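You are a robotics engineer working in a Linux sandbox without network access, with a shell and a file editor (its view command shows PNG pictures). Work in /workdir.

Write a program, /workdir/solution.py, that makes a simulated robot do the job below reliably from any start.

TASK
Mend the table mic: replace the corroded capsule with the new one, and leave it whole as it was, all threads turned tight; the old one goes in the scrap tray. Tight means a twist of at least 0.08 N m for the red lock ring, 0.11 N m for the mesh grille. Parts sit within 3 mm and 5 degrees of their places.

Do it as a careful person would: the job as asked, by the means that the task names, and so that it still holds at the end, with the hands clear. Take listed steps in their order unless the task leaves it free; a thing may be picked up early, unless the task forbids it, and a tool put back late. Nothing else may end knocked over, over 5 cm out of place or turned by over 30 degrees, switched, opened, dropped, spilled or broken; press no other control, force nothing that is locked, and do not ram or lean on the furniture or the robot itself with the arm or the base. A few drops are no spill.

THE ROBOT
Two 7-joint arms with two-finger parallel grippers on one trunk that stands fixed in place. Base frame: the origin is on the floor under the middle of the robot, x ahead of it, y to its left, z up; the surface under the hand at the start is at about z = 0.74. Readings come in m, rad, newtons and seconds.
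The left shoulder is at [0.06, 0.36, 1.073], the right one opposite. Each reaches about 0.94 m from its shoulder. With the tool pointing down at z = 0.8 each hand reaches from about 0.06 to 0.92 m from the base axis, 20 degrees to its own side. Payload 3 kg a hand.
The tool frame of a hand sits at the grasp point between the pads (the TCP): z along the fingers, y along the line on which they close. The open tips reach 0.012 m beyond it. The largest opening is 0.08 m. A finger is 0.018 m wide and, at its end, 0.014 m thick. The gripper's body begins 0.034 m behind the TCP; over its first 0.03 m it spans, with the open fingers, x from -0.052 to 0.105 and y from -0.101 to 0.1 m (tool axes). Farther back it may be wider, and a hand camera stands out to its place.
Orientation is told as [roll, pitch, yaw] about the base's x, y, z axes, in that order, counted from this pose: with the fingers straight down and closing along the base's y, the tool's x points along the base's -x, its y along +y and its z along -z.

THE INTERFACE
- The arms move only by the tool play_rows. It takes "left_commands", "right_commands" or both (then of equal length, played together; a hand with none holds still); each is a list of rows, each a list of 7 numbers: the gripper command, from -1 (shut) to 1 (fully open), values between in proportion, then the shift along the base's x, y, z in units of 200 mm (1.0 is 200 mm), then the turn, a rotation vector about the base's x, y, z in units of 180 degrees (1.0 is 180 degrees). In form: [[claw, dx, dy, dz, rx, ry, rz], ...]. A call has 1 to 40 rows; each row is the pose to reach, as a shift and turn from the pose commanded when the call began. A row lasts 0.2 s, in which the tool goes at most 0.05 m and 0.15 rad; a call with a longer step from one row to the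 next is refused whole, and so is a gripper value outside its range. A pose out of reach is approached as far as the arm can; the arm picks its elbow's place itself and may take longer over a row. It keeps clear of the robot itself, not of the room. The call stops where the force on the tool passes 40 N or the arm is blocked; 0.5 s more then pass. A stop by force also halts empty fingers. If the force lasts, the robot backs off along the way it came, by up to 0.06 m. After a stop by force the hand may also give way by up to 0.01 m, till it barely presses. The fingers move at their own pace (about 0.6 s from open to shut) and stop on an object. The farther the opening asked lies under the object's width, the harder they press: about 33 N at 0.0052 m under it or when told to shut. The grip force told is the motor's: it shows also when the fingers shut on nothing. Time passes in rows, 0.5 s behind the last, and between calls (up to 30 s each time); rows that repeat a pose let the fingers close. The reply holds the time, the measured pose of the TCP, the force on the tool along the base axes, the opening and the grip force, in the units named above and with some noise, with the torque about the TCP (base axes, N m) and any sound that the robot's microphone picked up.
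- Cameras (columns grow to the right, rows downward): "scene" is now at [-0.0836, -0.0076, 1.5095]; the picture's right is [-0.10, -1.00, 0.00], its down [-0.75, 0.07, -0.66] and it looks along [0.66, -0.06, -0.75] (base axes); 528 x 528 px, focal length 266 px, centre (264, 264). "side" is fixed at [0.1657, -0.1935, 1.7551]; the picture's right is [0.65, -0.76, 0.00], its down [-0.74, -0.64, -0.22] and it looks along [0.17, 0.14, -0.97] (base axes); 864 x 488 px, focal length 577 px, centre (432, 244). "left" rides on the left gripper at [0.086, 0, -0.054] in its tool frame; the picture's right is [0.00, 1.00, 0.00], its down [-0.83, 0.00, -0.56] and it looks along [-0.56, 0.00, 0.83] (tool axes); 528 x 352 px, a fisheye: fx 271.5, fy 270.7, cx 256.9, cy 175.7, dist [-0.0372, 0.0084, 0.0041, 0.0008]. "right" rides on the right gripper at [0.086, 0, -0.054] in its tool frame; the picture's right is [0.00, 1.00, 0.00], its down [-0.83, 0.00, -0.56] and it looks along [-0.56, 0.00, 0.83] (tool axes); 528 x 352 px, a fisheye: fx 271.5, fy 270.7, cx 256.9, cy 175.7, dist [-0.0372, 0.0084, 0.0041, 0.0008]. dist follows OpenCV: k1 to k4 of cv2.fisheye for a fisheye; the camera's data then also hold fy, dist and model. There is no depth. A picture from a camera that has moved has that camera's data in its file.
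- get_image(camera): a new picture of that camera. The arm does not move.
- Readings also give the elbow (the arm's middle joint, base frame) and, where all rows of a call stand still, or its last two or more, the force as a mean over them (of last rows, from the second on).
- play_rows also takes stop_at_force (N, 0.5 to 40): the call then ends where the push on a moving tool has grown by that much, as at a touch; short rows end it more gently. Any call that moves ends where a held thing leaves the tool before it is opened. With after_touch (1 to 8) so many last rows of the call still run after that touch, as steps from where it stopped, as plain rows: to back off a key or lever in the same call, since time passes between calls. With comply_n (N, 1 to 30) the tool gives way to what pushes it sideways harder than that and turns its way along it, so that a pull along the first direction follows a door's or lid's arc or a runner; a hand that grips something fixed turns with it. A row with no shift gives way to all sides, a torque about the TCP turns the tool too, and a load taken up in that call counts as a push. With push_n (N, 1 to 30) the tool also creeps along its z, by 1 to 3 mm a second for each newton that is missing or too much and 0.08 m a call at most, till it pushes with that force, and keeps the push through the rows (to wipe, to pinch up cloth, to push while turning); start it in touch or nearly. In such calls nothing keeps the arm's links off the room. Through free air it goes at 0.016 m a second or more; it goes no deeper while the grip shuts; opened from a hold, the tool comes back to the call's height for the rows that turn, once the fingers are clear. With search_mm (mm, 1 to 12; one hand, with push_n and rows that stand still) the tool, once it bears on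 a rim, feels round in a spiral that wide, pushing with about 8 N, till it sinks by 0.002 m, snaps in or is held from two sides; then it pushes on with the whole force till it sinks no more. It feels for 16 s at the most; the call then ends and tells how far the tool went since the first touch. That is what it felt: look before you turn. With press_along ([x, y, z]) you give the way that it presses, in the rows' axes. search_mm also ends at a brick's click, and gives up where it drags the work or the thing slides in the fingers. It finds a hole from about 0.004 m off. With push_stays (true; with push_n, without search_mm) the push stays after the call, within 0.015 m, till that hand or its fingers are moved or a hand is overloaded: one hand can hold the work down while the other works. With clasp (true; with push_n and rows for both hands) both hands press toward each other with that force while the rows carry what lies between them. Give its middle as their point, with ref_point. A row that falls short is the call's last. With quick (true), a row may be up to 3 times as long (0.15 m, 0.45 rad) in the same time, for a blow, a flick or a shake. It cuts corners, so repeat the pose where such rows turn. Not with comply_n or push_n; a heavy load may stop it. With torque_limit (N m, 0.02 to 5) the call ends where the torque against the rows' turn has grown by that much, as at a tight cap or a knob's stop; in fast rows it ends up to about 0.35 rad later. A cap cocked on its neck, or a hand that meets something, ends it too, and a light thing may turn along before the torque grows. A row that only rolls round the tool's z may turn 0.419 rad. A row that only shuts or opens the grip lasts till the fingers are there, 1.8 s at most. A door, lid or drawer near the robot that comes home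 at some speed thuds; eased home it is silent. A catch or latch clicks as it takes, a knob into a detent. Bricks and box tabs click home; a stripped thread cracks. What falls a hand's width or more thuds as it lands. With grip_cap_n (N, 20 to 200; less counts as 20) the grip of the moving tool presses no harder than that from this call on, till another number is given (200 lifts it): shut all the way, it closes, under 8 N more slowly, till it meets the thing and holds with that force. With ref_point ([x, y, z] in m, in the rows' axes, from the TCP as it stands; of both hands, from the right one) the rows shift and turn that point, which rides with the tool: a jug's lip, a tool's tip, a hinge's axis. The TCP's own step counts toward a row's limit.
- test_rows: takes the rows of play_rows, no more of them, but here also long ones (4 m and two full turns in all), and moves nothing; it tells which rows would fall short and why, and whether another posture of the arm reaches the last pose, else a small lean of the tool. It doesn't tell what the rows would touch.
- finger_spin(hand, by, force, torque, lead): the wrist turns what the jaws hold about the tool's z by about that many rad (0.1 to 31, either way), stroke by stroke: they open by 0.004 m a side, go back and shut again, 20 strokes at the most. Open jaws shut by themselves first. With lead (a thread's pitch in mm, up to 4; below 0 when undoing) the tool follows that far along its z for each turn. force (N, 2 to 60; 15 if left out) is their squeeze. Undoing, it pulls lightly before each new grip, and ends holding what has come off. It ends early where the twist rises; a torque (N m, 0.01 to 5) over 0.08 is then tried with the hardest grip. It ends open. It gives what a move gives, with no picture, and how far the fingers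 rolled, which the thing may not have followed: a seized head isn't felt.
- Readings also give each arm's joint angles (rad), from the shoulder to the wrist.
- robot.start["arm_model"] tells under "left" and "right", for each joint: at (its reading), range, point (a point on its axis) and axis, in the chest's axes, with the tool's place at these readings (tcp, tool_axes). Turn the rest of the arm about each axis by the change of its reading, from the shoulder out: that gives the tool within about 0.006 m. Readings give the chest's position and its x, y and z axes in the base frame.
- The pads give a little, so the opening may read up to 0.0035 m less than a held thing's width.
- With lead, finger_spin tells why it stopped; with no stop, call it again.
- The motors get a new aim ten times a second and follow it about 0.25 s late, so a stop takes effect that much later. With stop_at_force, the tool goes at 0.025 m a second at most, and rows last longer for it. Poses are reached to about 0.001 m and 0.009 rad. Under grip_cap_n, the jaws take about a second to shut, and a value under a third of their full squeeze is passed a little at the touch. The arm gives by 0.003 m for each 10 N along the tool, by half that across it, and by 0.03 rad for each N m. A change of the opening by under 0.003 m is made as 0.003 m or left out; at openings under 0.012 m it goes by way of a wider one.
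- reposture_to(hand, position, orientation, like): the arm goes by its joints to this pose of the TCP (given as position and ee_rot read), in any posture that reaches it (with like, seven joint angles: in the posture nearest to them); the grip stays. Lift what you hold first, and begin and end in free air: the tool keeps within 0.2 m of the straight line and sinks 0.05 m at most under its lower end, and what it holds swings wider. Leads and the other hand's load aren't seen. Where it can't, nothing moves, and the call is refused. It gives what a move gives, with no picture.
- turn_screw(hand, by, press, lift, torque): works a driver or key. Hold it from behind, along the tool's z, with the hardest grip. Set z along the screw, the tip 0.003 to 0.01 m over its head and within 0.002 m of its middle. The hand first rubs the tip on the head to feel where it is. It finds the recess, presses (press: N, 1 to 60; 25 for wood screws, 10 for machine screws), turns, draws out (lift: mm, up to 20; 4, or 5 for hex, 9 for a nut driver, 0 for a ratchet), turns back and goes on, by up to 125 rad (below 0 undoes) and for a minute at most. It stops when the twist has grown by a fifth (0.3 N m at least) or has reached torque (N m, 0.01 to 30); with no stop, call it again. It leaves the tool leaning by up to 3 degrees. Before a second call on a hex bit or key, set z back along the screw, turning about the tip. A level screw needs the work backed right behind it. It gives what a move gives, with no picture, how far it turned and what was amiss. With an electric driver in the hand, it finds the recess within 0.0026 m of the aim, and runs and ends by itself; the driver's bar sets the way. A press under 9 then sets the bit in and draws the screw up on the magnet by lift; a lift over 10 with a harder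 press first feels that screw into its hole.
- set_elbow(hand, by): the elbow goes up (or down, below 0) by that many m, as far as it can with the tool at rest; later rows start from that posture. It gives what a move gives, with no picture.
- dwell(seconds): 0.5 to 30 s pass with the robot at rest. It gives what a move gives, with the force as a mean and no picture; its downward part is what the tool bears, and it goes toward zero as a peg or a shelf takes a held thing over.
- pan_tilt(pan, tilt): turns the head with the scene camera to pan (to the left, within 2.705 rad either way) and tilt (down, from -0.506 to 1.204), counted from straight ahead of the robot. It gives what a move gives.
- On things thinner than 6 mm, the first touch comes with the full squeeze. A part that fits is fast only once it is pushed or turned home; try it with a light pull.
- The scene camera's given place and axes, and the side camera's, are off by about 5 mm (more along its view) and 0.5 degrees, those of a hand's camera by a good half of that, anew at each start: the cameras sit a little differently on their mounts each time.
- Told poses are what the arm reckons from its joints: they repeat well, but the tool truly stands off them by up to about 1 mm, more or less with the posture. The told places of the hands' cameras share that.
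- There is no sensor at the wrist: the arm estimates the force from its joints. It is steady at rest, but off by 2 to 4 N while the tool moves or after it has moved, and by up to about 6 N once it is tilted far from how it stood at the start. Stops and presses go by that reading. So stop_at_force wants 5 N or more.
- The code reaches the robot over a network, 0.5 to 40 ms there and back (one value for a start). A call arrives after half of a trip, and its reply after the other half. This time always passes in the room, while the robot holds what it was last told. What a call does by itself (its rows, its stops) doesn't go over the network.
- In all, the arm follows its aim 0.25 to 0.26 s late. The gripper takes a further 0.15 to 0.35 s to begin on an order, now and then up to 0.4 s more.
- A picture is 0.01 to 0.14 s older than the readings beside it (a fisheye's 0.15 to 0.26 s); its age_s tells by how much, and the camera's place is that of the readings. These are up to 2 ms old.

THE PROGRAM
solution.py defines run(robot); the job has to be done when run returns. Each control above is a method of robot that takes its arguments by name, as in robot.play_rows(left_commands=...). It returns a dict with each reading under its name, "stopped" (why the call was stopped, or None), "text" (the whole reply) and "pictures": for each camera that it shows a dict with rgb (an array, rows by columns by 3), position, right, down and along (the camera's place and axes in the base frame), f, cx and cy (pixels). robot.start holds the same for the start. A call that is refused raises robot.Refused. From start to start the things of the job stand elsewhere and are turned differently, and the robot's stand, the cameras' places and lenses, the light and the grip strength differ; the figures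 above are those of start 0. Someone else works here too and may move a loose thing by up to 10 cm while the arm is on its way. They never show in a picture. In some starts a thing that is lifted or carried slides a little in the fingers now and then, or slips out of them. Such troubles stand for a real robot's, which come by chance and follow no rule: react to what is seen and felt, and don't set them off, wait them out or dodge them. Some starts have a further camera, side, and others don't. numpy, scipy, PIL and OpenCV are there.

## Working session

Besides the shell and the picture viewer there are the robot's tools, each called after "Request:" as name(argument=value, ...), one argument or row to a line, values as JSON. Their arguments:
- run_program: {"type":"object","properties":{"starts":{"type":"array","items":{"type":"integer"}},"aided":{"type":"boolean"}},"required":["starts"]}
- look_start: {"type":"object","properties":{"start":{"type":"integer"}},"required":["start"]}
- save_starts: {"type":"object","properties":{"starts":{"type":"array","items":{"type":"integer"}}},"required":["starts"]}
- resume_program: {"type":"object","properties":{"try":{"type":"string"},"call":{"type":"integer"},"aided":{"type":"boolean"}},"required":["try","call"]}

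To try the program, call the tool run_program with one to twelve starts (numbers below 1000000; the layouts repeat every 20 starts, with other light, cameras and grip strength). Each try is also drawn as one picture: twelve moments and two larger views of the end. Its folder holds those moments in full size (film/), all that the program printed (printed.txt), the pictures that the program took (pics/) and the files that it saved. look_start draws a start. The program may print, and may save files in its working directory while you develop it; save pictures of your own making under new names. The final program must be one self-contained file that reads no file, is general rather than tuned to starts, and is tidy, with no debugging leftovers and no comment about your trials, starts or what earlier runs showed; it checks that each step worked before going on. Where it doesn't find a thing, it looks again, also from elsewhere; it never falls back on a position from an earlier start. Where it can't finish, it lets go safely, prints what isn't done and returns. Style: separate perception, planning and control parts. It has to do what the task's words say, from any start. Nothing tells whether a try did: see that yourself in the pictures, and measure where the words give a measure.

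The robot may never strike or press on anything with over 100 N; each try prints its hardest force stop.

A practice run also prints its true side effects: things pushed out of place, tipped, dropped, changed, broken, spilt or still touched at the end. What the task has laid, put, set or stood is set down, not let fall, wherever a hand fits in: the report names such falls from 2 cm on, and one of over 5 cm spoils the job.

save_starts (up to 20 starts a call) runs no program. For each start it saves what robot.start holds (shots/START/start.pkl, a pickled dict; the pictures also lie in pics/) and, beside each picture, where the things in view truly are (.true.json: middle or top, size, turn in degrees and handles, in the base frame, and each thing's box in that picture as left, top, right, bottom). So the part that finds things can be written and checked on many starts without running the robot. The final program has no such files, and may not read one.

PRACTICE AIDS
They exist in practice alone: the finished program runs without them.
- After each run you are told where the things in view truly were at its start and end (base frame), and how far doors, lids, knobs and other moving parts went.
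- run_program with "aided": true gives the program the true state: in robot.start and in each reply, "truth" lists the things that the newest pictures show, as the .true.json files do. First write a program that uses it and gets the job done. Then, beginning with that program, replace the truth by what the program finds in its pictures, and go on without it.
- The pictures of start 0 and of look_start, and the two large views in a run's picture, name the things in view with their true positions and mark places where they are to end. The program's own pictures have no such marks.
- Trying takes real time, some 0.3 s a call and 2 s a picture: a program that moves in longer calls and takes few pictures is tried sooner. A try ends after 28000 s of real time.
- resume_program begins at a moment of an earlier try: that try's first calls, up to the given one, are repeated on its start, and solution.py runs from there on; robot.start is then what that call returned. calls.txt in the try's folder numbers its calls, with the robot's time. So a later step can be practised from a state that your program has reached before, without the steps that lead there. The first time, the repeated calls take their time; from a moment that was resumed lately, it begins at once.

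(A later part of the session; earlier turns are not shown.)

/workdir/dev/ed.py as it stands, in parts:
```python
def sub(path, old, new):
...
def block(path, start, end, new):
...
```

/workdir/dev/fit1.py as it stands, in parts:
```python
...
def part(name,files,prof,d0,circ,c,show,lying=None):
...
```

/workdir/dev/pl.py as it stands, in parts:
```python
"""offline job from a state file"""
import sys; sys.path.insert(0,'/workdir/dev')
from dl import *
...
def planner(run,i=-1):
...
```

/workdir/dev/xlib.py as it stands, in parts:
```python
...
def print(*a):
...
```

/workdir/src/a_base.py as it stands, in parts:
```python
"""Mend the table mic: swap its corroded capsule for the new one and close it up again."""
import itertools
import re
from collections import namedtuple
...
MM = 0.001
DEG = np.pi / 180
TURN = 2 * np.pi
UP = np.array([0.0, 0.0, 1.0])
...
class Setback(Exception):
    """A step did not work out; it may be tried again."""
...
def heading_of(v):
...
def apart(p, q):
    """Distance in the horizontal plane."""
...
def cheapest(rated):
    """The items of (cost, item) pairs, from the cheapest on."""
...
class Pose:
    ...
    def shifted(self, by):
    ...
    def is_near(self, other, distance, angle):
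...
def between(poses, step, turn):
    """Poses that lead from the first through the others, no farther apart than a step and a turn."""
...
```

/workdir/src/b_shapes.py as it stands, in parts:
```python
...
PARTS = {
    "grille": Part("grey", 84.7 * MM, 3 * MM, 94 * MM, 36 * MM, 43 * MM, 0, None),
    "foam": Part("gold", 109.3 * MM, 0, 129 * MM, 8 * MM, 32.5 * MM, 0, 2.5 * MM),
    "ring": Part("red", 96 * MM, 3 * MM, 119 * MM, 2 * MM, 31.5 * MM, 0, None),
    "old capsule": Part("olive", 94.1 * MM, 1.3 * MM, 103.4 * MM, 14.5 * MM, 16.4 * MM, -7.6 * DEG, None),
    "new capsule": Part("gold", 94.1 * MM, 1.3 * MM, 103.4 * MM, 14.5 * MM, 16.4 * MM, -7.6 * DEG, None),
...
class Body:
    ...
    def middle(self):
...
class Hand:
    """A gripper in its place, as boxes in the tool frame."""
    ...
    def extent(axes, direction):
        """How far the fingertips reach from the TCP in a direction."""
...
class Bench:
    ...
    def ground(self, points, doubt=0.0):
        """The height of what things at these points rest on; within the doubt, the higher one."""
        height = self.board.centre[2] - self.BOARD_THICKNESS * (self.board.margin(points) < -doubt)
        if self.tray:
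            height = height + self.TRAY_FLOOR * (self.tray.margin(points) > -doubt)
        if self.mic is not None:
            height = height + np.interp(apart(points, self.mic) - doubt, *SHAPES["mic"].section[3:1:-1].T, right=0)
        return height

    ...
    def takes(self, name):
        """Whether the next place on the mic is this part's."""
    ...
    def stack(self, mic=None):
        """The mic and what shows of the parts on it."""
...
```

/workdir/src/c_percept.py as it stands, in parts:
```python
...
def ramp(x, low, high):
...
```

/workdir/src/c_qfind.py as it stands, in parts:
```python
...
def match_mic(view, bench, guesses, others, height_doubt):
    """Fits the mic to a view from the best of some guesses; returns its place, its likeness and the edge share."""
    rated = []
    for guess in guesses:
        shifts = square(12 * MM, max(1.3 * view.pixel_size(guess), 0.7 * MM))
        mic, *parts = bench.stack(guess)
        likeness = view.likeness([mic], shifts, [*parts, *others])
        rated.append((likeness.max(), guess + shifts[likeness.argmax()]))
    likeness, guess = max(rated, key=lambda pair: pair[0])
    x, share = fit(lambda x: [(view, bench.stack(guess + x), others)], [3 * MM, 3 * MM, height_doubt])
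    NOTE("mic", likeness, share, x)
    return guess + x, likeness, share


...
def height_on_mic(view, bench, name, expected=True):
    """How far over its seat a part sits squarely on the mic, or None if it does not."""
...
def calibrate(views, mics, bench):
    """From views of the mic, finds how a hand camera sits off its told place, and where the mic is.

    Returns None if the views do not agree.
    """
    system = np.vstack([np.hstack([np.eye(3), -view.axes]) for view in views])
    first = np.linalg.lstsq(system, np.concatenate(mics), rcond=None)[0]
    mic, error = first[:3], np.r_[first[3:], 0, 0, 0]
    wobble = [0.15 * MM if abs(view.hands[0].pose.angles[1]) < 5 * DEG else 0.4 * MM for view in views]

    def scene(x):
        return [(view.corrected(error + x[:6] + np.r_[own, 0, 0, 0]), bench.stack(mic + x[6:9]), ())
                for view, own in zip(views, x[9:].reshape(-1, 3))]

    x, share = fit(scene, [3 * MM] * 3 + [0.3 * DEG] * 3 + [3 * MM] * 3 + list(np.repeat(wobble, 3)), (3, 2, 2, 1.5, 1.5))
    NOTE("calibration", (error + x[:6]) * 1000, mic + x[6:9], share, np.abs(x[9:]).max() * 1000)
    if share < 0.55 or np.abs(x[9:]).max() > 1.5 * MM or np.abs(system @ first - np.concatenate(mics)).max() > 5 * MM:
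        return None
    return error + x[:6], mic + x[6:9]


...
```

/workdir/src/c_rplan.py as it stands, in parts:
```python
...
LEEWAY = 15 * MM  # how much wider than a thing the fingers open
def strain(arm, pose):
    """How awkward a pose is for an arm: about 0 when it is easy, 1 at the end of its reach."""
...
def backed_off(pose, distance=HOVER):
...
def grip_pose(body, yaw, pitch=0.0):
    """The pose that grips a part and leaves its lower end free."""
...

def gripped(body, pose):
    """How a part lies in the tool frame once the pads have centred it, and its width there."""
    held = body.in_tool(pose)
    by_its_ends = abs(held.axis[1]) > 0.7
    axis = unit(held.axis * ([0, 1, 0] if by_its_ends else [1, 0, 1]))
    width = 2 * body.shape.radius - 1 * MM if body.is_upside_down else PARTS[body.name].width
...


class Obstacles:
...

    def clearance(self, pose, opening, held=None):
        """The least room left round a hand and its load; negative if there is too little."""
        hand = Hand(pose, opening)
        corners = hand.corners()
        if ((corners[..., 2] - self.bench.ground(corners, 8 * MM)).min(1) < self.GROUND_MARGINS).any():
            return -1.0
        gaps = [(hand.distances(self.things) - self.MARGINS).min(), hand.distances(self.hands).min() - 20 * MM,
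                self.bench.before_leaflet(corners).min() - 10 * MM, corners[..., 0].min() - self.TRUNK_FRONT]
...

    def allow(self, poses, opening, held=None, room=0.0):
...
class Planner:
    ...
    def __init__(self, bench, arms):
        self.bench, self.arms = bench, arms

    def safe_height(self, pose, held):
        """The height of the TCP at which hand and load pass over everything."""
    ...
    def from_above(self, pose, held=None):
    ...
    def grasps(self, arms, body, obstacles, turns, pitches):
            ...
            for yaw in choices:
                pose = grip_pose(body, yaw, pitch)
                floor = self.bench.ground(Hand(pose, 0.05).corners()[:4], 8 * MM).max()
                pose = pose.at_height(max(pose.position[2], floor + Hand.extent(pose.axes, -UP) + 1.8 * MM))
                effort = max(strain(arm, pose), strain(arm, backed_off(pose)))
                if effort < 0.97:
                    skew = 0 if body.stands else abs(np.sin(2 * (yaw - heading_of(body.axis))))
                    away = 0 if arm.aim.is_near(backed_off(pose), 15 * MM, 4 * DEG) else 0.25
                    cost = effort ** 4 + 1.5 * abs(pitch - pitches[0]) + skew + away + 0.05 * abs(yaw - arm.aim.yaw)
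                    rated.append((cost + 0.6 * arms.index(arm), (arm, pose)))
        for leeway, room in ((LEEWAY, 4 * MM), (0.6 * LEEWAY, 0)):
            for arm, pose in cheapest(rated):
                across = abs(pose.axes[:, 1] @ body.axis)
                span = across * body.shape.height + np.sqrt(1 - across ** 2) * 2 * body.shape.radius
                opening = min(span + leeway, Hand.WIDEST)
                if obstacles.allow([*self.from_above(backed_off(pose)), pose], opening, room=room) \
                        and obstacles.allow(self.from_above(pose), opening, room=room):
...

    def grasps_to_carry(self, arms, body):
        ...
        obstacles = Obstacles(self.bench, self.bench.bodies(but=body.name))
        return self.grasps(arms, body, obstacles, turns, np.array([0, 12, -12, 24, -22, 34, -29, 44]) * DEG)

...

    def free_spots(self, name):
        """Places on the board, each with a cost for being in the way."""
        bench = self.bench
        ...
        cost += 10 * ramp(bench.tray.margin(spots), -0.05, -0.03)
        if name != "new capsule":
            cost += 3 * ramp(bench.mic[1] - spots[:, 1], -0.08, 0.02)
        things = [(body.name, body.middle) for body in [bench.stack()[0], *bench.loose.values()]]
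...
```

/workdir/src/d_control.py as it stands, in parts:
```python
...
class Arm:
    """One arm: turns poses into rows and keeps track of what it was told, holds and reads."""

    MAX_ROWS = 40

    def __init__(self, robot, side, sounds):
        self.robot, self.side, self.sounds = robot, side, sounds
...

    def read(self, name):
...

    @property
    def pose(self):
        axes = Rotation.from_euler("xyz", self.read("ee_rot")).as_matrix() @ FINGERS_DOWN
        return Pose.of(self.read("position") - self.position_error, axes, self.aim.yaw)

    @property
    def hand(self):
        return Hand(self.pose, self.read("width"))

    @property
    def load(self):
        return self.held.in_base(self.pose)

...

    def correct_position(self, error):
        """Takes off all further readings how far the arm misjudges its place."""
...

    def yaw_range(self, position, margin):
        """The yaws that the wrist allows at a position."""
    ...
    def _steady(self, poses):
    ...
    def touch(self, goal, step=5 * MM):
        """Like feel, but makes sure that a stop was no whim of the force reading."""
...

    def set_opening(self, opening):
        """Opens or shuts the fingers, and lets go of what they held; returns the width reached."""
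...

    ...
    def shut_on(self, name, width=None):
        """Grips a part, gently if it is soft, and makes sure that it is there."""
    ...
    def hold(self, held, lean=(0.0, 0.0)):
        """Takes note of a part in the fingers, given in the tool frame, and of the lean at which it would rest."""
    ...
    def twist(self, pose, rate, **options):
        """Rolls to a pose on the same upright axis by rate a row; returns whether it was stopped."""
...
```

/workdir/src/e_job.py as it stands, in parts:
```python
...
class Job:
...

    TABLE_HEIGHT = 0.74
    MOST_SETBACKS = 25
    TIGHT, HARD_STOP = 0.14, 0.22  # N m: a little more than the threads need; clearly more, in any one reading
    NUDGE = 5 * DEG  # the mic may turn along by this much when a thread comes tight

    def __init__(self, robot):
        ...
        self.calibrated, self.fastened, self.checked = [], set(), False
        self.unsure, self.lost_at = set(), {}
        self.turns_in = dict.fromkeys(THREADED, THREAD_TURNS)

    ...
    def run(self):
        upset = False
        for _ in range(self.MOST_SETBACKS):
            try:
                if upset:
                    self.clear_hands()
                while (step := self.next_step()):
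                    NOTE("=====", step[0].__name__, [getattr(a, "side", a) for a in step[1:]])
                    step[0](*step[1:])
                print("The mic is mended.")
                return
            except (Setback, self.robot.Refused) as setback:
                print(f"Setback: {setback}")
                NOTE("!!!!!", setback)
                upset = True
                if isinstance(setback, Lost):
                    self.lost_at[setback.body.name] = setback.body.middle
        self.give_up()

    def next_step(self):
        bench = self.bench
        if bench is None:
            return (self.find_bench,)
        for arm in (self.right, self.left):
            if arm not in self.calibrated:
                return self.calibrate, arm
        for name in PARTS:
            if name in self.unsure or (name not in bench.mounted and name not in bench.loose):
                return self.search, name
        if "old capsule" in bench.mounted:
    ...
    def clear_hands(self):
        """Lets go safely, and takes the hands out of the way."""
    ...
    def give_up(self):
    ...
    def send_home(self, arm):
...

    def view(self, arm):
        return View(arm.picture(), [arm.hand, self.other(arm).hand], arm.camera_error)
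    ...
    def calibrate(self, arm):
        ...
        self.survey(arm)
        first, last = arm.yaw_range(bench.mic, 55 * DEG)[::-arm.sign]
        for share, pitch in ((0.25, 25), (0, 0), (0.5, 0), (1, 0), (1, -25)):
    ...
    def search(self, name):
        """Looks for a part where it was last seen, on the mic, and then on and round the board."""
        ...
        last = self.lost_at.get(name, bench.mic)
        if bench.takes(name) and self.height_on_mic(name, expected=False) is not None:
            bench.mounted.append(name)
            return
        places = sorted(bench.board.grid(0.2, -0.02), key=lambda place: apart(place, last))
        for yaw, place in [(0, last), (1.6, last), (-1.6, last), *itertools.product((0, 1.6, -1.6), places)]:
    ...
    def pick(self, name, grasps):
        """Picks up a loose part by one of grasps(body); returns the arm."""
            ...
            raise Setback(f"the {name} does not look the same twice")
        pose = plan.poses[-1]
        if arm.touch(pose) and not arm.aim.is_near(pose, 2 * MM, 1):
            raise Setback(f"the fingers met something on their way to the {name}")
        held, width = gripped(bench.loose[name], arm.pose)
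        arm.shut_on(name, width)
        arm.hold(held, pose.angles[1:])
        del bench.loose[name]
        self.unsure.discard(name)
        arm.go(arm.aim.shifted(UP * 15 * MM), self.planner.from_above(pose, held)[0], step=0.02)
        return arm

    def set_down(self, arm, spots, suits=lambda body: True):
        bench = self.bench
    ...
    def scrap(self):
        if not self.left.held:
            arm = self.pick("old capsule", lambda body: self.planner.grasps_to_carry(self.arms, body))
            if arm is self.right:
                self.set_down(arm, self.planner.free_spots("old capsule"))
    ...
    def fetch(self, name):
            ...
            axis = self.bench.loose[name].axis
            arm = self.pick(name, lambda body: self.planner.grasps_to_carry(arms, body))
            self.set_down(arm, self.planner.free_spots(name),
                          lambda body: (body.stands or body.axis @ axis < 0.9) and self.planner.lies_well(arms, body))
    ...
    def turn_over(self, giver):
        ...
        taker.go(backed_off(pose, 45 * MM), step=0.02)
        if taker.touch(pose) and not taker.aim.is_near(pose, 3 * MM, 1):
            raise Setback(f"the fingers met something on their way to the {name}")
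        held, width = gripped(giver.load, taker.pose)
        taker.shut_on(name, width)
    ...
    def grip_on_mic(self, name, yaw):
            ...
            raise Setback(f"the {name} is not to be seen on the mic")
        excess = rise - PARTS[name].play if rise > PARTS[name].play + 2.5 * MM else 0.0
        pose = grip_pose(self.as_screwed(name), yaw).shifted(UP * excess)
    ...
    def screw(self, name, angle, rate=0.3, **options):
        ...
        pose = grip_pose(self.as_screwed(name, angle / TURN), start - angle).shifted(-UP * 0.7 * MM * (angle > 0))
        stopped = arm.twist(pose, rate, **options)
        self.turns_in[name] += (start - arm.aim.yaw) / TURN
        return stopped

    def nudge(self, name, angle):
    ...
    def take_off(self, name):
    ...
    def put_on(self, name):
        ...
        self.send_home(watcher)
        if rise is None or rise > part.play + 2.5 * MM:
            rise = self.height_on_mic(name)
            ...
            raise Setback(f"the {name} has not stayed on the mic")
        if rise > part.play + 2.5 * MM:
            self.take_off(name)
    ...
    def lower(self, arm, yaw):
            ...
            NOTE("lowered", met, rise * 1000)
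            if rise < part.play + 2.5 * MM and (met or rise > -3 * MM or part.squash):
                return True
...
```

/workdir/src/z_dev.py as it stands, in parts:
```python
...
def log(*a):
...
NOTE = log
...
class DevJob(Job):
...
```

```bash
cd /workdir; cat > /tmp/p8.py <<'EOF'
import sys; sys.path.insert(0,'/workdir/dev')
from ed import *
# control
sub('d_control.py','''            path = path[int(re.search(r"row (\\d+)", stopped)[1]) if stopped else len(piece):]
''','''            path = path[int(re.search(r"row (\\d+)", stopped)[1]) if stopped else len(piece):]
            if stopped and path:
                path = self._steady(between([self.aim, path[0][0]], 0.02, 0.1)) + path[1:]
''')
sub('d_control.py','''    MAX_ROWS = 40
''','''    MAX_ROWS = 40
    HOME_JOINTS = [-0.4, -0.5, 0.0, 2.5, 0.0, 1.15, -0.4]
''')
sub('d_control.py','''    def correct_position(self, error):''','''    @property
    def is_wound_up(self):
        """Whether the shoulder joints have drifted far against each other, which costs reach."""
        return abs(self.read("joint angles")[2]) > 1.0

    def unwind(self):
        """At home, takes up the usual posture again."""
        self.reply = self.robot.reposture_to(hand=self.side, position=self.home.position.tolist(),
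                                             orientation=[0.0, 0.0, 0.0], like=self.HOME_JOINTS)
        self.aim = self.pose

    def correct_position(self, error):''')
# perception
sub('c_qfind.py','''        mic, *parts = bench.stack(guess)
        likeness = view.likeness([mic], shifts, [*parts, *others])
''','''        mic, *parts = stack = bench.stack(guess)
        likeness = (view.likeness([mic], shifts, [*parts, *others]) + view.likeness(stack, shifts, others)) / 2
''')
sub('c_qfind.py''',''' or np.abs(x[9:]).max() > 1.5 * MM or np.abs(system @ first - np.concatenate(mics)).max() > 5 * MM:''',''' or np.abs(x[9:]).max() > 1.5 * MM:''')
sub('b_shapes.py','''np.interp(apart(points, self.mic) - doubt, *''','''np.interp(apart(points, self.mic) - doubt / 4, *''')
# planning
sub('c_rplan.py','''    def clearance(self, pose, opening, held=None):
        """The least room left round a hand and its load; negative if there is too little."""
        hand = Hand(pose, opening)
        corners = hand.corners()
        if ((corners[..., 2] - self.bench.ground(corners, 8 * MM)).min(1) < self.GROUND_MARGINS).any():
            return -1.0
''','''    def ground_clearance(self, corners):
        return ((corners[..., 2] - self.bench.ground(corners, 8 * MM)).min(1) - self.GROUND_MARGINS).min()

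    def clearance(self, pose, opening, held=None):
        """The least room left round a hand and its load; negative if there is too little."""
        hand = Hand(pose, opening)
        corners = hand.corners()
        if self.ground_clearance(corners) < 0:
            return -1.0
''')
sub('c_rplan.py','''def gripped(body, pose):''','''def span_between_pads(body, pose):
    across = abs(pose.axes[:, 1] @ body.axis)
    return across * body.shape.height + np.sqrt(1 - across ** 2) * 2 * body.shape.radius


def grips_deep_enough(body, pose):
    """Whether the fingertips reach below the top of a standing part or the axis of a lying one."""
    brink = body.middle[2] + body.stands * body.shape.height / 2
    return pose.position[2] - Hand.extent(pose.axes, -UP) < brink - 4 * MM


def gripped(body, pose):''')
sub('c_rplan.py','''        self.bench, self.arms = bench, arms
''','''        self.bench, self.arms = bench, arms
        self.missed_grasps = []
''')
block('c_rplan.py','''                pose = grip_pose(body, yaw, pitch)
''','''                if obstacles.allow([*self.from_above(backed_off(pose))''','''                pose = grip_pose(body, yaw, pitch)
                hand = Hand(pose, span_between_pads(body, pose) + LEEWAY)
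                pose = pose.shifted(UP * max(1.3 * MM - obstacles.ground_clearance(hand.corners()), 0))
                effort = max(strain(arm, pose), strain(arm, backed_off(pose)))
                if effort < 0.97 and grips_deep_enough(body, pose):
                    skew = 0 if body.stands else abs(np.sin(2 * (yaw - heading_of(body.axis))))
                    away = 0 if arm.aim.is_near(backed_off(pose), 15 * MM, 4 * DEG) else 0.25
                    missed = sum(pose.is_near(miss, 15 * MM, 10 * DEG) for miss in self.missed_grasps)
                    cost = effort ** 4 + 1.5 * abs(pitch - pitches[0]) + skew + away + 0.05 * abs(yaw - arm.aim.yaw)
                    rated.append((cost + missed + 0.6 * arms.index(arm), (arm, pose)))
        for leeway, room in ((LEEWAY, 4 * MM), (0.6 * LEEWAY, 0)):
            for arm, pose in cheapest(rated):
                opening = min(span_between_pads(body, pose) + leeway, Hand.WIDEST)
''')
sub('c_rplan.py','''np.array([0, 12, -12, 24, -22, 34, -29, 44]) * DEG)''','''np.array([0, 12, -12, 24, -22, 34, -29, 44, 54]) * DEG)''')
# job
sub('e_job.py','''    MOST_SETBACKS = 25
''','''    MOST_SETBACKS, MOST_ALIKE = 30, 7
''')
sub('e_job.py','''        self.unsure, self.lost_at = set(), {}
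''','''        self.unsure, self.lost_at, self.setbacks = set(), {}, []
''')
block('e_job.py','''        upset = False
''','''    def next_step(self):''','''        upset = False
        while len(self.setbacks) < self.MOST_SETBACKS and max(map(self.setbacks.count, self.setbacks or [""])) < self.MOST_ALIKE:
            try:
                if upset:
                    self.clear_hands()
                while (step := self.next_step()):
                    NOTE("=====", step[0].__name__, [getattr(a, "side", a) for a in step[1:]])
                    step[0](*step[1:])
                print("The mic is mended.")
                return
            except (Setback, self.robot.Refused) as setback:
                print(f"Setback: {setback}")
                NOTE("!!!!!", setback)
                self.setbacks.append(str(setback))
                upset = True
                if isinstance(setback, Lost):
                    self.lost_at[setback.body.name] = setback.body.middle
        self.give_up()

''')
sub('e_job.py','''        for arm in (self.right, self.left):
            if arm not in self.calibrated:
                return self.calibrate, arm
''','''        for arm in (self.right, self.left):
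            if arm not in self.calibrated:
                return self.calibrate, arm
            if arm.is_wound_up and not arm.was_unwound:
                return self.unwind, arm
''')
sub('e_job.py','''    def view(self, arm):''','''    def unwind(self, arm):
        self.send_home(arm)
        arm.unwind()

    def view(self, arm):''')
sub('e_job.py','''            if arm.is_wound_up and not arm.was_unwound:
                return self.unwind, arm
''','')
sub('e_job.py','''                    NOTE("=====", step[0].__name__, [getattr(a, "side", a) for a in step[1:]])
''','''                    NOTE("=====", step[0].__name__, [getattr(a, "side", a) for a in step[1:]])
                    self.unwind_arms()
''')
sub('e_job.py','''    def unwind(self, arm):
        self.send_home(arm)
        arm.unwind()
''','''    def unwind_arms(self):
        for arm in self.arms:
            if self.bench and arm.is_wound_up:
                self.send_home(arm)
                arm.unwind()
''')
sub('d_control.py','''        self.reply = self.robot.reposture_to(hand=self.side, position=self.home.position.tolist(),
                                             orientation=[0.0, 0.0, 0.0], like=self.HOME_JOINTS)
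        self.aim = self.pose
''','''        with contextlib.suppress(self.robot.Refused):
            self.reply = self.robot.reposture_to(hand=self.side, position=self.home.position.tolist(),
                                                 orientation=[0.0, 0.0, 0.0], like=self.HOME_JOINTS)
            self.aim = self.pose
''')
sub('a_base.py','import itertools\n','import contextlib\nimport itertools\n')
sub('e_job.py','''arm.yaw_range(bench.mic, 55 * DEG)[::-arm.sign]''','''arm.yaw_range(bench.mic, (55 + 6 * len(self.setbacks)) * DEG)[::-arm.sign]''')
sub('e_job.py','''        if bench.takes(name) and self.height_on_mic(name, expected=False) is not None:
            bench.mounted.append(name)
            return
''','''        if bench.takes(name) and (rise := self.height_on_mic(name, expected=False)) is not None:
            bench.mounted.append(name)
            if sticks(name, rise):
                self.take_off(name)
            return
''')
sub('c_rplan.py','''def span_between_pads(body, pose):''','''def sticks(name, rise):
    """Whether a part that rests so far over its seat has not slid down as far as it should."""
    return rise > PARTS[name].play + 2.5 * MM


def span_between_pads(body, pose):''')
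sub('e_job.py','''if rise > PARTS[name].play + 2.5 * MM else 0.0''','''if sticks(name, rise) else 0.0''')
sub('e_job.py','''        if rise is None or rise > part.play + 2.5 * MM:''','''        if rise is None or sticks(name, rise):''')
sub('e_job.py','''        if rise > part.play + 2.5 * MM:''','''        if sticks(name, rise):''')
sub('e_job.py','''            if rise < part.play + 2.5 * MM and (met''','''            if not sticks(name, rise) and (met''')
sub('e_job.py','''        pose = plan.poses[-1]
        if arm.touch(pose) and not arm.aim.is_near(pose, 2 * MM, 1):
            raise Setback(f"the fingers met something on their way to the {name}")
        held, width = gripped(bench.loose[name], arm.pose)
        arm.shut_on(name, width)
        arm.hold(held, pose.angles[1:])
''','''        pose = plan.poses[-1]
        try:
            arm.reach_for(name, pose)
            held, width = gripped(bench.loose[name], arm.pose)
            arm.shut_on(name, width)
        except Setback:
            self.planner.missed_grasps.append(pose)
            self.unsure.add(name)
            raise
        arm.hold(held, pose.angles[1:])
''')
sub('e_job.py','''        if taker.touch(pose) and not taker.aim.is_near(pose, 3 * MM, 1):
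            raise Setback(f"the fingers met something on their way to the {name}")
''','''        taker.reach_for(name, pose)
''')
sub('e_job.py','''        if arm.touch(pose) and not arm.aim.is_near(pose, 2 * MM, 1):
            raise Setback(f"the fingers met something on their way to the {name}")
''','''        arm.reach_for(name, pose)
''')
sub('d_control.py','''    def set_opening(self, opening):''','''    def reach_for(self, name, pose):
        """Feels its way to the pose in which it is to grip a part."""
        if self.touch(pose) and not self.aim.is_near(pose, 2.5 * MM, 1):
            raise Setback(f"the fingers met something on their way to the {name}")

    def set_opening(self, opening):''')
sub('e_job.py','''    def set_down(self, arm, spots''','''    def pick_to_carry(self, name, arms):
        """Picks up a loose part by any grasp; returns the arm. If it is hemmed in, moves its neighbour away."""
        bench = self.bench
        try:
            return self.pick(name, lambda body: self.planner.grasps_to_carry(arms, body))
        except NoWay:
            place = bench.loose[name].middle
            neighbours = cheapest((apart(body.middle, place), other) for other, body in bench.loose.items()
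                                  if other in PARTS and other != name and apart(body.middle, place) < 0.19)
            if not neighbours:
                raise
        arm = self.pick(neighbours[0], lambda body: self.planner.grasps_to_carry(self.arms, body))
        self.set_down(arm, self.planner.free_spots(neighbours[0], place))
        raise Setback(f"the {neighbours[0]} had to be moved out of the way")

    def set_down(self, arm, spots''')
sub('e_job.py','''            arm = self.pick("old capsule", lambda body: self.planner.grasps_to_carry(self.arms, body))
''','''            arm = self.pick_to_carry("old capsule", self.arms)
''')
sub('e_job.py','''            arm = self.pick(name, lambda body: self.planner.grasps_to_carry(arms, body))
            self.set_down(arm, self.planner.free_spots(name),''','''            arm = self.pick_to_carry(name, arms)
            self.set_down(arm, self.planner.free_spots(name),''')
sub('c_rplan.py','''    def free_spots(self, name):
        """Places on the board, each with a cost for being in the way."""''','''    def free_spots(self, name, to_clear=None):
        """Places on the board, each with a cost for being in the way, above all of a place to be cleared."""''')
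sub('c_rplan.py','''        if name != "new capsule":
            cost += 3''','''        if to_clear is not None:
            cost += 30 * ramp(apart(spots, to_clear), 0.21, 0.15)
        if name != "new capsule":
            cost += 3''')
sub('e_job.py','''        stopped = arm.twist(pose, rate, **options)
        self.turns_in[name] += (start - arm.aim.yaw) / TURN
        return stopped
''','''        try:
            return arm.twist(pose, rate, **options)
        finally:
            self.turns_in[name] += (start - arm.aim.yaw) / TURN
''')
EOF
python3 /tmp/p8.py && python3 build.py dev && cat > /tmp/a.py <<'EOF'
import sys; sys.path.insert(0,'/workdir/dev')
from pl import *
import time
for run,name in (('024_start161','old capsule'),('024_start163','old capsule'),('021_start151','new capsule')):
    P,B,arms=planner(run,-1); b=B.loose[name]
    print(run,(b.middle-B.mic).round(3),b.axis.round(2),{k:(v.middle-B.mic)[:2].round(2).tolist() for k,v in B.loose.items()})
    for drop in (None,'grille'):
        if drop: B.loose.pop(drop)
        t=time.process_time(); g=list(itertools.islice(P.grasps_to_carry(arms,b),4)); print('  ',[(p.arm.side,np.degrees(p.poses[-1].angles[:2]).round().tolist()) for p in g],round(time.process_time()-t,1))
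EOF
python3 /tmp/a.py
```

```text
dev 2082 lines
024_start161 [0.04 0.09 0.02] [0. 0. 1.] {'nest': [0.16, -0.13], 'new capsule': [0.18, -0.2], 'grille': [0.11, 0.13], 'foam': [0.05, 0.36], 'ring': [0.03, 0.26], 'old capsule': [0.04, 0.09]}
   [('right', [135.0, 54.0])] 0.5
   [('left', [-90.0, 0.0]), ('left', [-105.0, 0.0]), ('left', [-120.0, 0.0]), ('left', [-135.0, 0.0])] 0.1
024_start163 [0.06 0.06 0.01] [ 0.96 -0.25 -0.13] {'nest': [0.16, -0.13], 'new capsule': [0.11, -0.1], 'foam': [0.06, 0.26], 'ring': [0.06, 0.36], 'old capsule': [0.06, 0.06], 'grille': [0.14, 0.13]}
   [] 0.1
   [('left', [-119.0, -12.0]), ('left', [-119.0, -22.0]), ('left', [61.0, 44.0]), ('right', [241.0, -12.0])] 0.1
021_start151 [ 0.16 -0.15  0.01] [-0.82  0.55 -0.13] {'nest': [0.16, -0.13], 'grille': [0.01, 0.21], 'foam': [0.03, 0.36], 'ring': [0.17, 0.21], 'old capsule': [0.15, 0.33], 'new capsule': [0.16, -0.16]}
   [('right', [70.0, 0.0]), ('left', [70.0, 12.0]), ('right', [70.0, 12.0])] 0.2
   [('right', [70.0, 0.0]), ('left', [70.0, 12.0]), ('right', [70.0, 12.0])] 0.2
```

```bash
cd /workdir; cat > dev/inject.py <<'EOF'
DevJob.MOST_SETBACKS = 18
DevJob.MOST_ALIKE = 5
_play0 = Arm._play
INJ = dict(n=0, rng=None, p=0.2, q=0.05, most=6)
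def _play1(self, path, **options):
    if INJ['rng'] is None: INJ['rng'] = np.random.default_rng(int(self.robot.start['pictures']['scene']['rgb'].sum()) if 'scene' in self.robot.start['pictures'] else 1)
    rng = INJ['rng']
    if self.held and not options and INJ['n'] < INJ['most'] and path[0][0].position[2] + path[-1][0].position[2] > 1.68 and rng.random() < INJ['p' if len(path) >= 6 else 'q']:
        k = int(rng.integers(0, max(1, len(path) - 3))); INJ['n'] += 1
        log('INJECT', self.held.name, path[k][0].position)
        held, opening = self.held, self.opening
        self.held = None
        _play0(self, path[:k + 1] + [(path[k][0], self.held_width + 7 * MM)] * 4)
        self.held = held
        return _play0(self, [(self.aim, opening)] * 4 + (path[k + 1:] if PARTS[held.name].squash else []))
    return _play0(self, path, **options)
Arm._play = _play1
EOF
python3 build.py dev dev/inject.py
```

```text
dev 2100 lines
```

Request:
run_program(
  starts=[175,178,161,162,164,167,171,173],
  aided=true,
)

```text
start 175: the program ran to its end; ended at 828 s after 539 calls; force stops 0; side effects: mic old was dropped, not set down; picture: runs/025_start175/film.png
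truly, at the start (base frame, m): new capsule middle [0.482, -0.12, 0.76], turned 161.0 degrees; mesh grille middle [0.32, -0.045, 0.868], turned -90.0 degrees; scrap tray top [0.475, 0.285, 0.753], turned -90.0 degrees; scrap tray middle [0.475, 0.285, 0.76], turned -90.0 degrees; microphone leaflet middle [0.675, 0.075, 0.873], turned -90.0 degrees; blue project board middle [0.38, 0.075, 0.75], turned -90.0 degrees
truly, at the end (base frame, m): yellow foam liner middle [0.383, 0.318, 0.764], turned -90.0 degrees; new capsule middle [0.481, -0.121, 0.76], turned -148.0 degrees; red lock ring middle [0.276, 0.085, 0.756], turned -27.0 degrees; mesh grille middle [0.439, 0.113, 0.783], turned -29.0 degrees; corroded capsule middle [0.274, 0.215, 0.76], turned -23.0 degrees; scrap tray top [0.475, 0.285, 0.753], turned -90.0 degrees; cooler power button middle [0.589, -0.663, 0.76], slid to -0.0 (shut 0.0, open 0.001); cooler speed button middle [0.618, -0.632, 0.76], slid to -0.0 (shut 0.0, open 0.001); teal band t-shirt middle [0.628, 0.669, 0.776], its own corners (two of the hem, then the upper outer ends) [[0.623, 0.748, 0.745], [0.631, 0.676, 0.745], [0.529, 0.619, 0.745], [0.704, 0.723, 0.745]], the middle of its top edge [0.605, 0.585, 0.749], 21% lying open; scrap tray middle [0.475, 0.285, 0.76], turned -90.0 degrees; cooler cool button middle [0.648, -0.6, 0.76], slid to -0.0 (shut 0.0, open 0.001); shirt basket middle [0.618, 0.672, 0.785], turned 180.0 degrees; cooler swing button middle [0.677, -0.569, 0.76], slid to -0.0 (shut 0.0, open 0.001)
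truly, parts that move: cooler cool button slides from 0 (shut) to 1 (open) mm: -0 at the start, -0 to -0 on the way, -0 at the end; cooler swing button slides from 0 (shut) to 1 (open) mm: -0 at the start, -0 to -0 on the way, -0 at the end; cooler power button slides from 0 (shut) to 1 (open) mm: -0 at the start, -0 to -0 on the way, -0 at the end; cooler speed button slides from 0 (shut) to 1 (open) mm: -0 at the start, -0 to -0 on the way, -0 at the end
Setback: the old capsule slipped out of the fingers
Setback: the old capsule slipped out of the fingers
Setback: the old capsule is no longer as it was
Setback: the old capsule slipped out of the fingers
Setback: the old capsule slipped out of the fingers
Setback: the old capsule slipped out of the fingers
Not done: the old capsule is not in the tray; the new capsule has not been fitted; the ring has not been fitted; the foam has not been fitted; the grille has not been fitted.

start 178: the program ran to its end; ended at 1122 s after 762 calls; force stops 0; side effects: none; picture: runs/025_start178/film.png
truly, at the start (base frame, m): new capsule middle [0.413, -0.186, 0.76], turned -12.0 degrees; mesh grille middle [0.32, -0.045, 0.868], turned -90.0 degrees; scrap tray top [0.475, 0.285, 0.753], turned -90.0 degrees; microphone leaflet middle [0.675, 0.075, 0.873], turned -90.0 degrees; scrap tray middle [0.475, 0.285, 0.76], turned -90.0 degrees
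truly, at the end (base frame, m): yellow foam liner middle [0.382, 0.238, 0.764], turned -91.0 degrees; new capsule middle [0.321, -0.048, 0.86], turned -51.0 degrees; red lock ring middle [0.321, -0.047, 0.872], turned -41.0 degrees; mesh grille middle [0.436, 0.083, 0.783], turned -27.0 degrees; corroded capsule middle [0.475, 0.285, 0.771], turned -72.0 degrees; scrap tray top [0.475, 0.285, 0.753], turned -90.0 degrees; cooler power button middle [0.589, -0.663, 0.76], slid to -0.0 (shut 0.0, open 0.001); cooler speed button middle [0.618, -0.632, 0.76], slid to -0.0 (shut 0.0, open 0.001); scrap tray middle [0.475, 0.285, 0.76], turned -90.0 degrees; teal band t-shirt middle [0.628, 0.669, 0.776], its own corners (two of the hem, then the upper outer ends) [[0.623, 0.748, 0.745], [0.631, 0.676, 0.745], [0.529, 0.619, 0.745], [0.704, 0.723, 0.745]], the middle of its top edge [0.605, 0.585, 0.749], 21% lying open; cooler cool button middle [0.648, -0.6, 0.76], slid to -0.0 (shut 0.0, open 0.001); shirt basket middle [0.618, 0.672, 0.785], turned 180.0 degrees; cooler swing button middle [0.677, -0.569, 0.76], slid to -0.0 (shut 0.0, open 0.001)
truly, parts that move: cooler power button slides from 0 (shut) to 1 (open) mm: -0 at the start, -0 to -0 on the way, -0 at the end; cooler speed button slides from 0 (shut) to 1 (open) mm: -0 at the start, -0 to -0 on the way, -0 at the end; cooler cool button slides from 0 (shut) to 1 (open) mm: -0 at the start, -0 to -0 on the way, -0 at the end; cooler swing button slides from 0 (shut) to 1 (open) mm: -0 at the start, -0 to -0 on the way, -0 at the end; seventh cooler louvre turns from 0 (shut) to 35 (open) degrees: 0 at the start, 0 to 0 on the way, 0 at the end
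Setback: the ring slipped out of the fingers
Setback: the ring is not to be found
Setback: the ring is not to be found
Setback: the ring is not to be found
Setback: the ring is not to be found
Setback: the ring is not to be found
Not done: the ring has not been fitted; the foam has not been fitted; the grille has not been fitted.

start 161: the program ran to its end; ended at 791 s after 475 calls; force stops 1, the hardest at 40 N; side effects: none; picture: runs/025_start161/film.png
truly, at the start (base frame, m): new capsule middle [0.601, -0.247, 0.751], turned -68.0 degrees; mesh grille middle [0.42, -0.045, 0.868], turned -90.0 degrees; scrap tray top [0.575, 0.285, 0.753], turned -90.0 degrees; table mic middle [0.42, -0.045, 0.8], turned -90.0 degrees; microphone leaflet middle [0.775, 0.075, 0.873], turned -90.0 degrees; scrap tray middle [0.575, 0.285, 0.76], turned -90.0 degrees; blue project board middle [0.48, 0.075, 0.75], turned -90.0 degrees
truly, at the end (base frame, m): new capsule middle [0.42, -0.044, 0.86], turned -54.0 degrees; mesh grille middle [0.42, -0.044, 0.868], turned -39.0 degrees; corroded capsule middle [0.569, 0.285, 0.771], turned -88.0 degrees; scrap tray top [0.575, 0.285, 0.753], turned -90.0 degrees; scrap tray middle [0.575, 0.285, 0.76], turned -90.0 degrees
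truly, parts that move: cooler swing button slides from 0 (shut) to 1 (open) mm: -0 at the start, -0 to -0 on the way, -0 at the end; cooler cool button slides from 0 (shut) to 1 (open) mm: -0 at the start, -0 to -0 on the way, -0 at the end; cooler speed button slides from 0 (shut) to 1 (open) mm: -0 at the start, -0 to -0 on the way, -0 at the end; seventh cooler louvre turns from 0 (shut) to 35 (open) degrees: 0 at the start, 0 to 0 on the way, 0 at the end; sixth cooler louvre turns from 0 (shut) to 35 (open) degrees: 0 at the start, 0 to 0 on the way, 0 at the end; cooler power button slides from 0 (shut) to 1 (open) mm: -0 at the start, -0 to -0 on the way, -0 at the end; fifth cooler louvre turns from 0 (shut) to 35 (open) degrees: 0 at the start, 0 to 0 on the way, 0 at the end; fourth cooler louvre turns from 0 (shut) to 35 (open) degrees: 0 at the start, 0 to 0 on the way, 0 at the end
Setback: the grille slipped out of the fingers
The ring is tight at 0.51 N m.
Setback: the foam is not to be seen in the hand
Setback: the foam slipped out of the fingers
Setback: the grille slipped out of the fingers
The grille is tight at 0.27 N m.
The mic is mended.

start 162: the program crashed; ended at 800 s after 458 calls; force stops 0; side effects: none; picture: runs/025_start162/film.png
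truly, at the start (base frame, m): new capsule middle [0.414, -0.297, 0.76], turned 146.0 degrees; mesh grille middle [0.32, -0.145, 0.868], turned -90.0 degrees; scrap tray top [0.475, 0.185, 0.753], turned -90.0 degrees; microphone leaflet middle [0.675, -0.025, 0.873], turned -90.0 degrees; table mic middle [0.32, -0.145, 0.8], turned -90.0 degrees; blue project board middle [0.38, -0.025, 0.75], turned -90.0 degrees; scrap tray middle [0.475, 0.185, 0.76], turned -90.0 degrees
truly, at the end (base frame, m): yellow foam liner middle [0.322, -0.147, 0.874], turned -90.0 degrees; new capsule middle [0.322, -0.147, 0.86], turned -57.0 degrees; red lock ring middle [0.322, -0.147, 0.852], turned 68.0 degrees; mesh grille middle [0.369, -0.023, 0.771], turned 90.0 degrees; corroded capsule middle [0.473, 0.185, 0.771], turned -79.0 degrees; scrap tray top [0.475, 0.185, 0.753], turned -90.0 degrees; blue project board middle [0.38, -0.025, 0.75], turned -90.0 degrees; table mic middle [0.322, -0.147, 0.8], turned -79.0 degrees; microphone leaflet middle [0.675, -0.025, 0.873], turned -90.0 degrees; scrap tray middle [0.475, 0.185, 0.76], turned -90.0 degrees; cooler cool button middle [0.648, -0.7, 0.76], slid to -0.0 (shut 0.0, open 0.001); cooler speed button middle [0.618, -0.731, 0.76], slid to -0.0 (shut 0.0, open 0.001); cooler swing button middle [0.677, -0.669, 0.76], slid to -0.0 (shut 0.0, open 0.001)
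truly, parts that move: cooler cool button slides from 0 (shut) to 1 (open) mm: -0 at the start, -0 to -0 on the way, -0 at the end; cooler speed button slides from 0 (shut) to 1 (open) mm: -0 at the start, -0 to -0 on the way, -0 at the end; cooler swing button slides from 0 (shut) to 1 (open) mm: -0 at the start, -0 to -0 on the way, -0 at the end; seventh cooler louvre turns from 0 (shut) to 35 (open) degrees: 0 at the start, 0 to 0 on the way, 0 at the end
Setback: the ring slipped out of the fingers
Setback: the old capsule slipped out of the fingers
Setback: the ring slipped out of the fingers
Setback: the ring slipped out of the fingers
The ring is tight at 0.25 N m.
Setback: the grille slipped out of the fingers
Setback: the grille slipped out of the fingers
Traceback (most recent call last):
  File "solution.py", line 2080, in run
    job.run()
    ~~~~~~~^^
  File "solution.py", line 1442, in run
    step[0](*step[1:])
    ~~~~~~~^^^^^^^^^^^
  File "solution.py", line 1881, in put_on
    plan = self.begin(self.planner.mountings(arm, arm.held, arm.held_width))
  File "solution.py", line 1510, in begin
    for plan in itertools.islice(plans, 10):
                ~~~~~~~~~~~~~~~~^^^^^^^^^^^
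  File "solution.py", line 1138, in mountings
    seat = bench.seated(held.name).base
                        ^^^^^^^^^
AttributeError: 'NoneType' object has no attribute 'name'

start 164: the program ran to its end; ended at 1155 s after 821 calls; force stops 0; side effects: none; picture: runs/025_start164/film.png
truly, at the start (base frame, m): new capsule middle [0.605, -0.251, 0.76], turned -135.0 degrees; mesh grille middle [0.47, -0.145, 0.868], turned -90.0 degrees; scrap tray top [0.625, 0.185, 0.753], turned -90.0 degrees; scrap tray middle [0.625, 0.185, 0.76], turned -90.0 degrees; microphone leaflet middle [0.825, -0.025, 0.873], turned -90.0 degrees; table mic middle [0.47, -0.145, 0.8], turned -90.0 degrees; blue project board middle [0.53, -0.025, 0.75], turned -90.0 degrees
truly, at the end (base frame, m): new capsule middle [0.469, -0.143, 0.86], turned -85.0 degrees; mesh grille middle [0.469, -0.143, 0.868], turned 57.0 degrees; corroded capsule middle [0.623, 0.18, 0.771], turned -55.0 degrees; scrap tray top [0.625, 0.185, 0.753], turned -90.0 degrees
Setback: the foam slipped out of the fingers
Setback: the ring slipped out of the fingers
Setback: the new capsule had to be moved for a better grip
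Setback: the ring slipped out of the fingers
The ring is tight at 0.40 N m.
Setback: the foam is no longer as it was
The grille is tight at 0.25 N m.
The mic is mended.

start 167: the program ran to its end; ended at 822 s after 482 calls; force stops 0; side effects: mic old was dropped, not set down; picture: runs/025_start167/film.png
truly, at the start (base frame, m): new capsule middle [0.465, -0.277, 0.76], turned 168.0 degrees; mesh grille middle [0.32, -0.195, 0.868], turned -90.0 degrees; scrap tray top [0.475, 0.135, 0.753], turned -90.0 degrees; microphone leaflet middle [0.675, -0.075, 0.873], turned -90.0 degrees; blue project board middle [0.38, -0.075, 0.75], turned -90.0 degrees; scrap tray middle [0.475, 0.135, 0.76], turned -90.0 degrees; table mic middle [0.32, -0.195, 0.8], turned -90.0 degrees
truly, at the end (base frame, m): yellow foam liner middle [0.321, -0.199, 0.874], turned -95.0 degrees; new capsule middle [0.321, -0.198, 0.86], turned -69.0 degrees; red lock ring middle [0.321, -0.198, 0.852], turned -23.0 degrees; mesh grille middle [0.403, -0.001, 0.771], turned 3.0 degrees; corroded capsule middle [0.474, 0.132, 0.771], turned -86.0 degrees; scrap tray top [0.475, 0.135, 0.753], turned -90.0 degrees; teal band t-shirt middle [0.627, 0.519, 0.776], its own corners (two of the hem, then the upper outer ends) [[0.623, 0.598, 0.745], [0.631, 0.526, 0.745], [0.529, 0.47, 0.745], [0.704, 0.574, 0.745]], the middle of its top edge [0.604, 0.435, 0.749], 21% lying open; shirt basket middle [0.618, 0.522, 0.785], turned 180.0 degrees
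Setback: the grille slipped out of the fingers
Setback: the grille slipped out of the fingers
Setback: the old capsule slipped out of the fingers
Setback: the new capsule slipped out of the fingers
Setback: the ring is no longer as it was
The ring is tight at 0.29 N m.
Setback: the grille slipped out of the fingers
Setback: the grille slipped out of the fingers
Setback: the grille slipped out of the fingers
Not done: the grille has not been fitted.

start 171: the program ran to its end; ended at 1313 s after 852 calls; force stops 0; side effects: none; picture: runs/025_start171/film.png
truly, at the start (base frame, m): new capsule middle [0.632, -0.15, 0.76], turned 146.0 degrees; mesh grille middle [0.47, 0.005, 0.868], turned -90.0 degrees; scrap tray top [0.625, 0.335, 0.753], turned -90.0 degrees; blue project board middle [0.53, 0.125, 0.75], turned -90.0 degrees; scrap tray middle [0.625, 0.335, 0.76], turned -90.0 degrees; table mic middle [0.47, 0.005, 0.8], turned -90.0 degrees; microphone leaflet middle [0.825, 0.125, 0.873], turned -90.0 degrees
truly, at the end (base frame, m): yellow foam liner middle [0.476, 0.092, 0.764], turned 165.0 degrees; new capsule middle [0.471, 0.003, 0.86], turned -52.0 degrees; red lock ring middle [0.471, 0.002, 0.873], turned 44.0 degrees; mesh grille middle [0.589, 0.139, 0.783], turned -45.0 degrees; corroded capsule middle [0.629, 0.336, 0.771], turned -46.0 degrees; scrap tray top [0.625, 0.335, 0.753], turned -90.0 degrees; scrap tray middle [0.625, 0.335, 0.76], turned -90.0 degrees
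truly, parts that move: seventh cooler louvre turns from 0 (shut) to 35 (open) degrees: 0 at the start, 0 to 0 on the way, 0 at the end; sixth cooler louvre turns from 0 (shut) to 35 (open) degrees: 0 at the start, 0 to 0 on the way, 0 at the end; cooler cool button slides from 0 (shut) to 1 (open) mm: -0 at the start, -0 to -0 on the way, -0 at the end; cooler swing button slides from 0 (shut) to 1 (open) mm: -0 at the start, -0 to -0 on the way, -0 at the end
Setback: the foam slipped out of the fingers
Setback: the foam slipped out of the fingers
Setback: the ring slipped out of the fingers
Setback: the new capsule had to be moved for a better grip
Setback: the ring slipped out of the fingers
Setback: the ring slipped out of the fingers
Setback: the ring is not to be found
Setback: the ring is not to be found
Setback: the ring is not to be found
Setback: the ring is not to be found
Setback: the ring is not to be found
Not done: the ring has not been fitted; the foam has not been fitted; the grille has not been fitted.

start 173: the program ran to its end; ended at 999 s after 633 calls; force stops 1, the hardest at 40 N; side effects: mic old was dropped, not set down; picture: runs/025_start173/film.png
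truly, at the start (base frame, m): new capsule middle [0.454, -0.144, 0.76], turned -109.0 degrees; mesh grille middle [0.32, 0.005, 0.868], turned -90.0 degrees; scrap tray top [0.475, 0.335, 0.753], turned -90.0 degrees; scrap tray middle [0.475, 0.335, 0.76], turned -90.0 degrees; microphone leaflet middle [0.675, 0.125, 0.873], turned -90.0 degrees; blue project board middle [0.38, 0.125, 0.75], turned -90.0 degrees; table mic middle [0.32, 0.005, 0.8], turned -90.0 degrees
truly, at the end (base frame, m): yellow foam liner middle [0.373, 0.266, 0.764], turned -96.0 degrees; new capsule middle [0.318, 0.008, 0.86], turned -42.0 degrees; red lock ring middle [0.32, 0.01, 0.872], turned -73.0 degrees; mesh grille middle [0.414, 0.103, 0.771], turned -42.0 degrees; corroded capsule middle [0.466, 0.336, 0.771], turned -86.0 degrees; scrap tray top [0.475, 0.335, 0.753], turned -90.0 degrees; scrap tray middle [0.475, 0.335, 0.76], turned -90.0 degrees; cooler power button middle [0.589, -0.613, 0.76], slid to -0.0 (shut 0.0, open 0.001); cooler speed button middle [0.618, -0.581, 0.76], slid to -0.0 (shut 0.0, open 0.001); cooler cool button middle [0.648, -0.55, 0.76], slid to -0.0 (shut 0.0, open 0.001); cooler swing button middle [0.677, -0.519, 0.76], slid to -0.0 (shut 0.0, open 0.001); teal band t-shirt middle [0.627, 0.719, 0.776], its own corners (two of the hem, then the upper outer ends) [[0.623, 0.798, 0.745], [0.631, 0.726, 0.745], [0.529, 0.67, 0.745], [0.704, 0.774, 0.745]], the middle of its top edge [0.604, 0.635, 0.749], 21% lying open; shirt basket middle [0.618, 0.722, 0.785], turned 180.0 degrees
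truly, parts that move: cooler cool button slides from 0 (shut) to 1 (open) mm: -0 at the start, -0 to -0 on the way, -0 at the end; cooler swing button slides from 0 (shut) to 1 (open) mm: -0 at the start, -0 to -0 on the way, -0 at the end; cooler power button slides from 0 (shut) to 1 (open) mm: -0 at the start, -0 to -0 on the way, -0 at the end; cooler speed button slides from 0 (shut) to 1 (open) mm: -0 at the start, -0 to -0 on the way, -0 at the end; seventh cooler louvre turns from 0 (shut) to 35 (open) degrees: 0 at the start, 0 to 0 on the way, 0 at the end; sixth cooler louvre turns from 0 (shut) to 35 (open) degrees: 0 at the start, 0 to 0 on the way, 0 at the end
Setback: the grille slipped out of the fingers
Setback: the old capsule slipped out of the fingers
Setback: the new capsule had to be moved for a better grip
Setback: the ring slipped out of the fingers
Setback: the ring is not to be seen on the mic
Setback: the ring is not to be found
Setback: the ring is not to be found
Setback: the ring is not to be found
Setback: the ring is not to be seen on the mic
Setback: the ring is not to be found
Setback: the ring is not to be found
Not done: the ring has not been fitted; the foam has not been fitted; the grille has not been fitted.
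```

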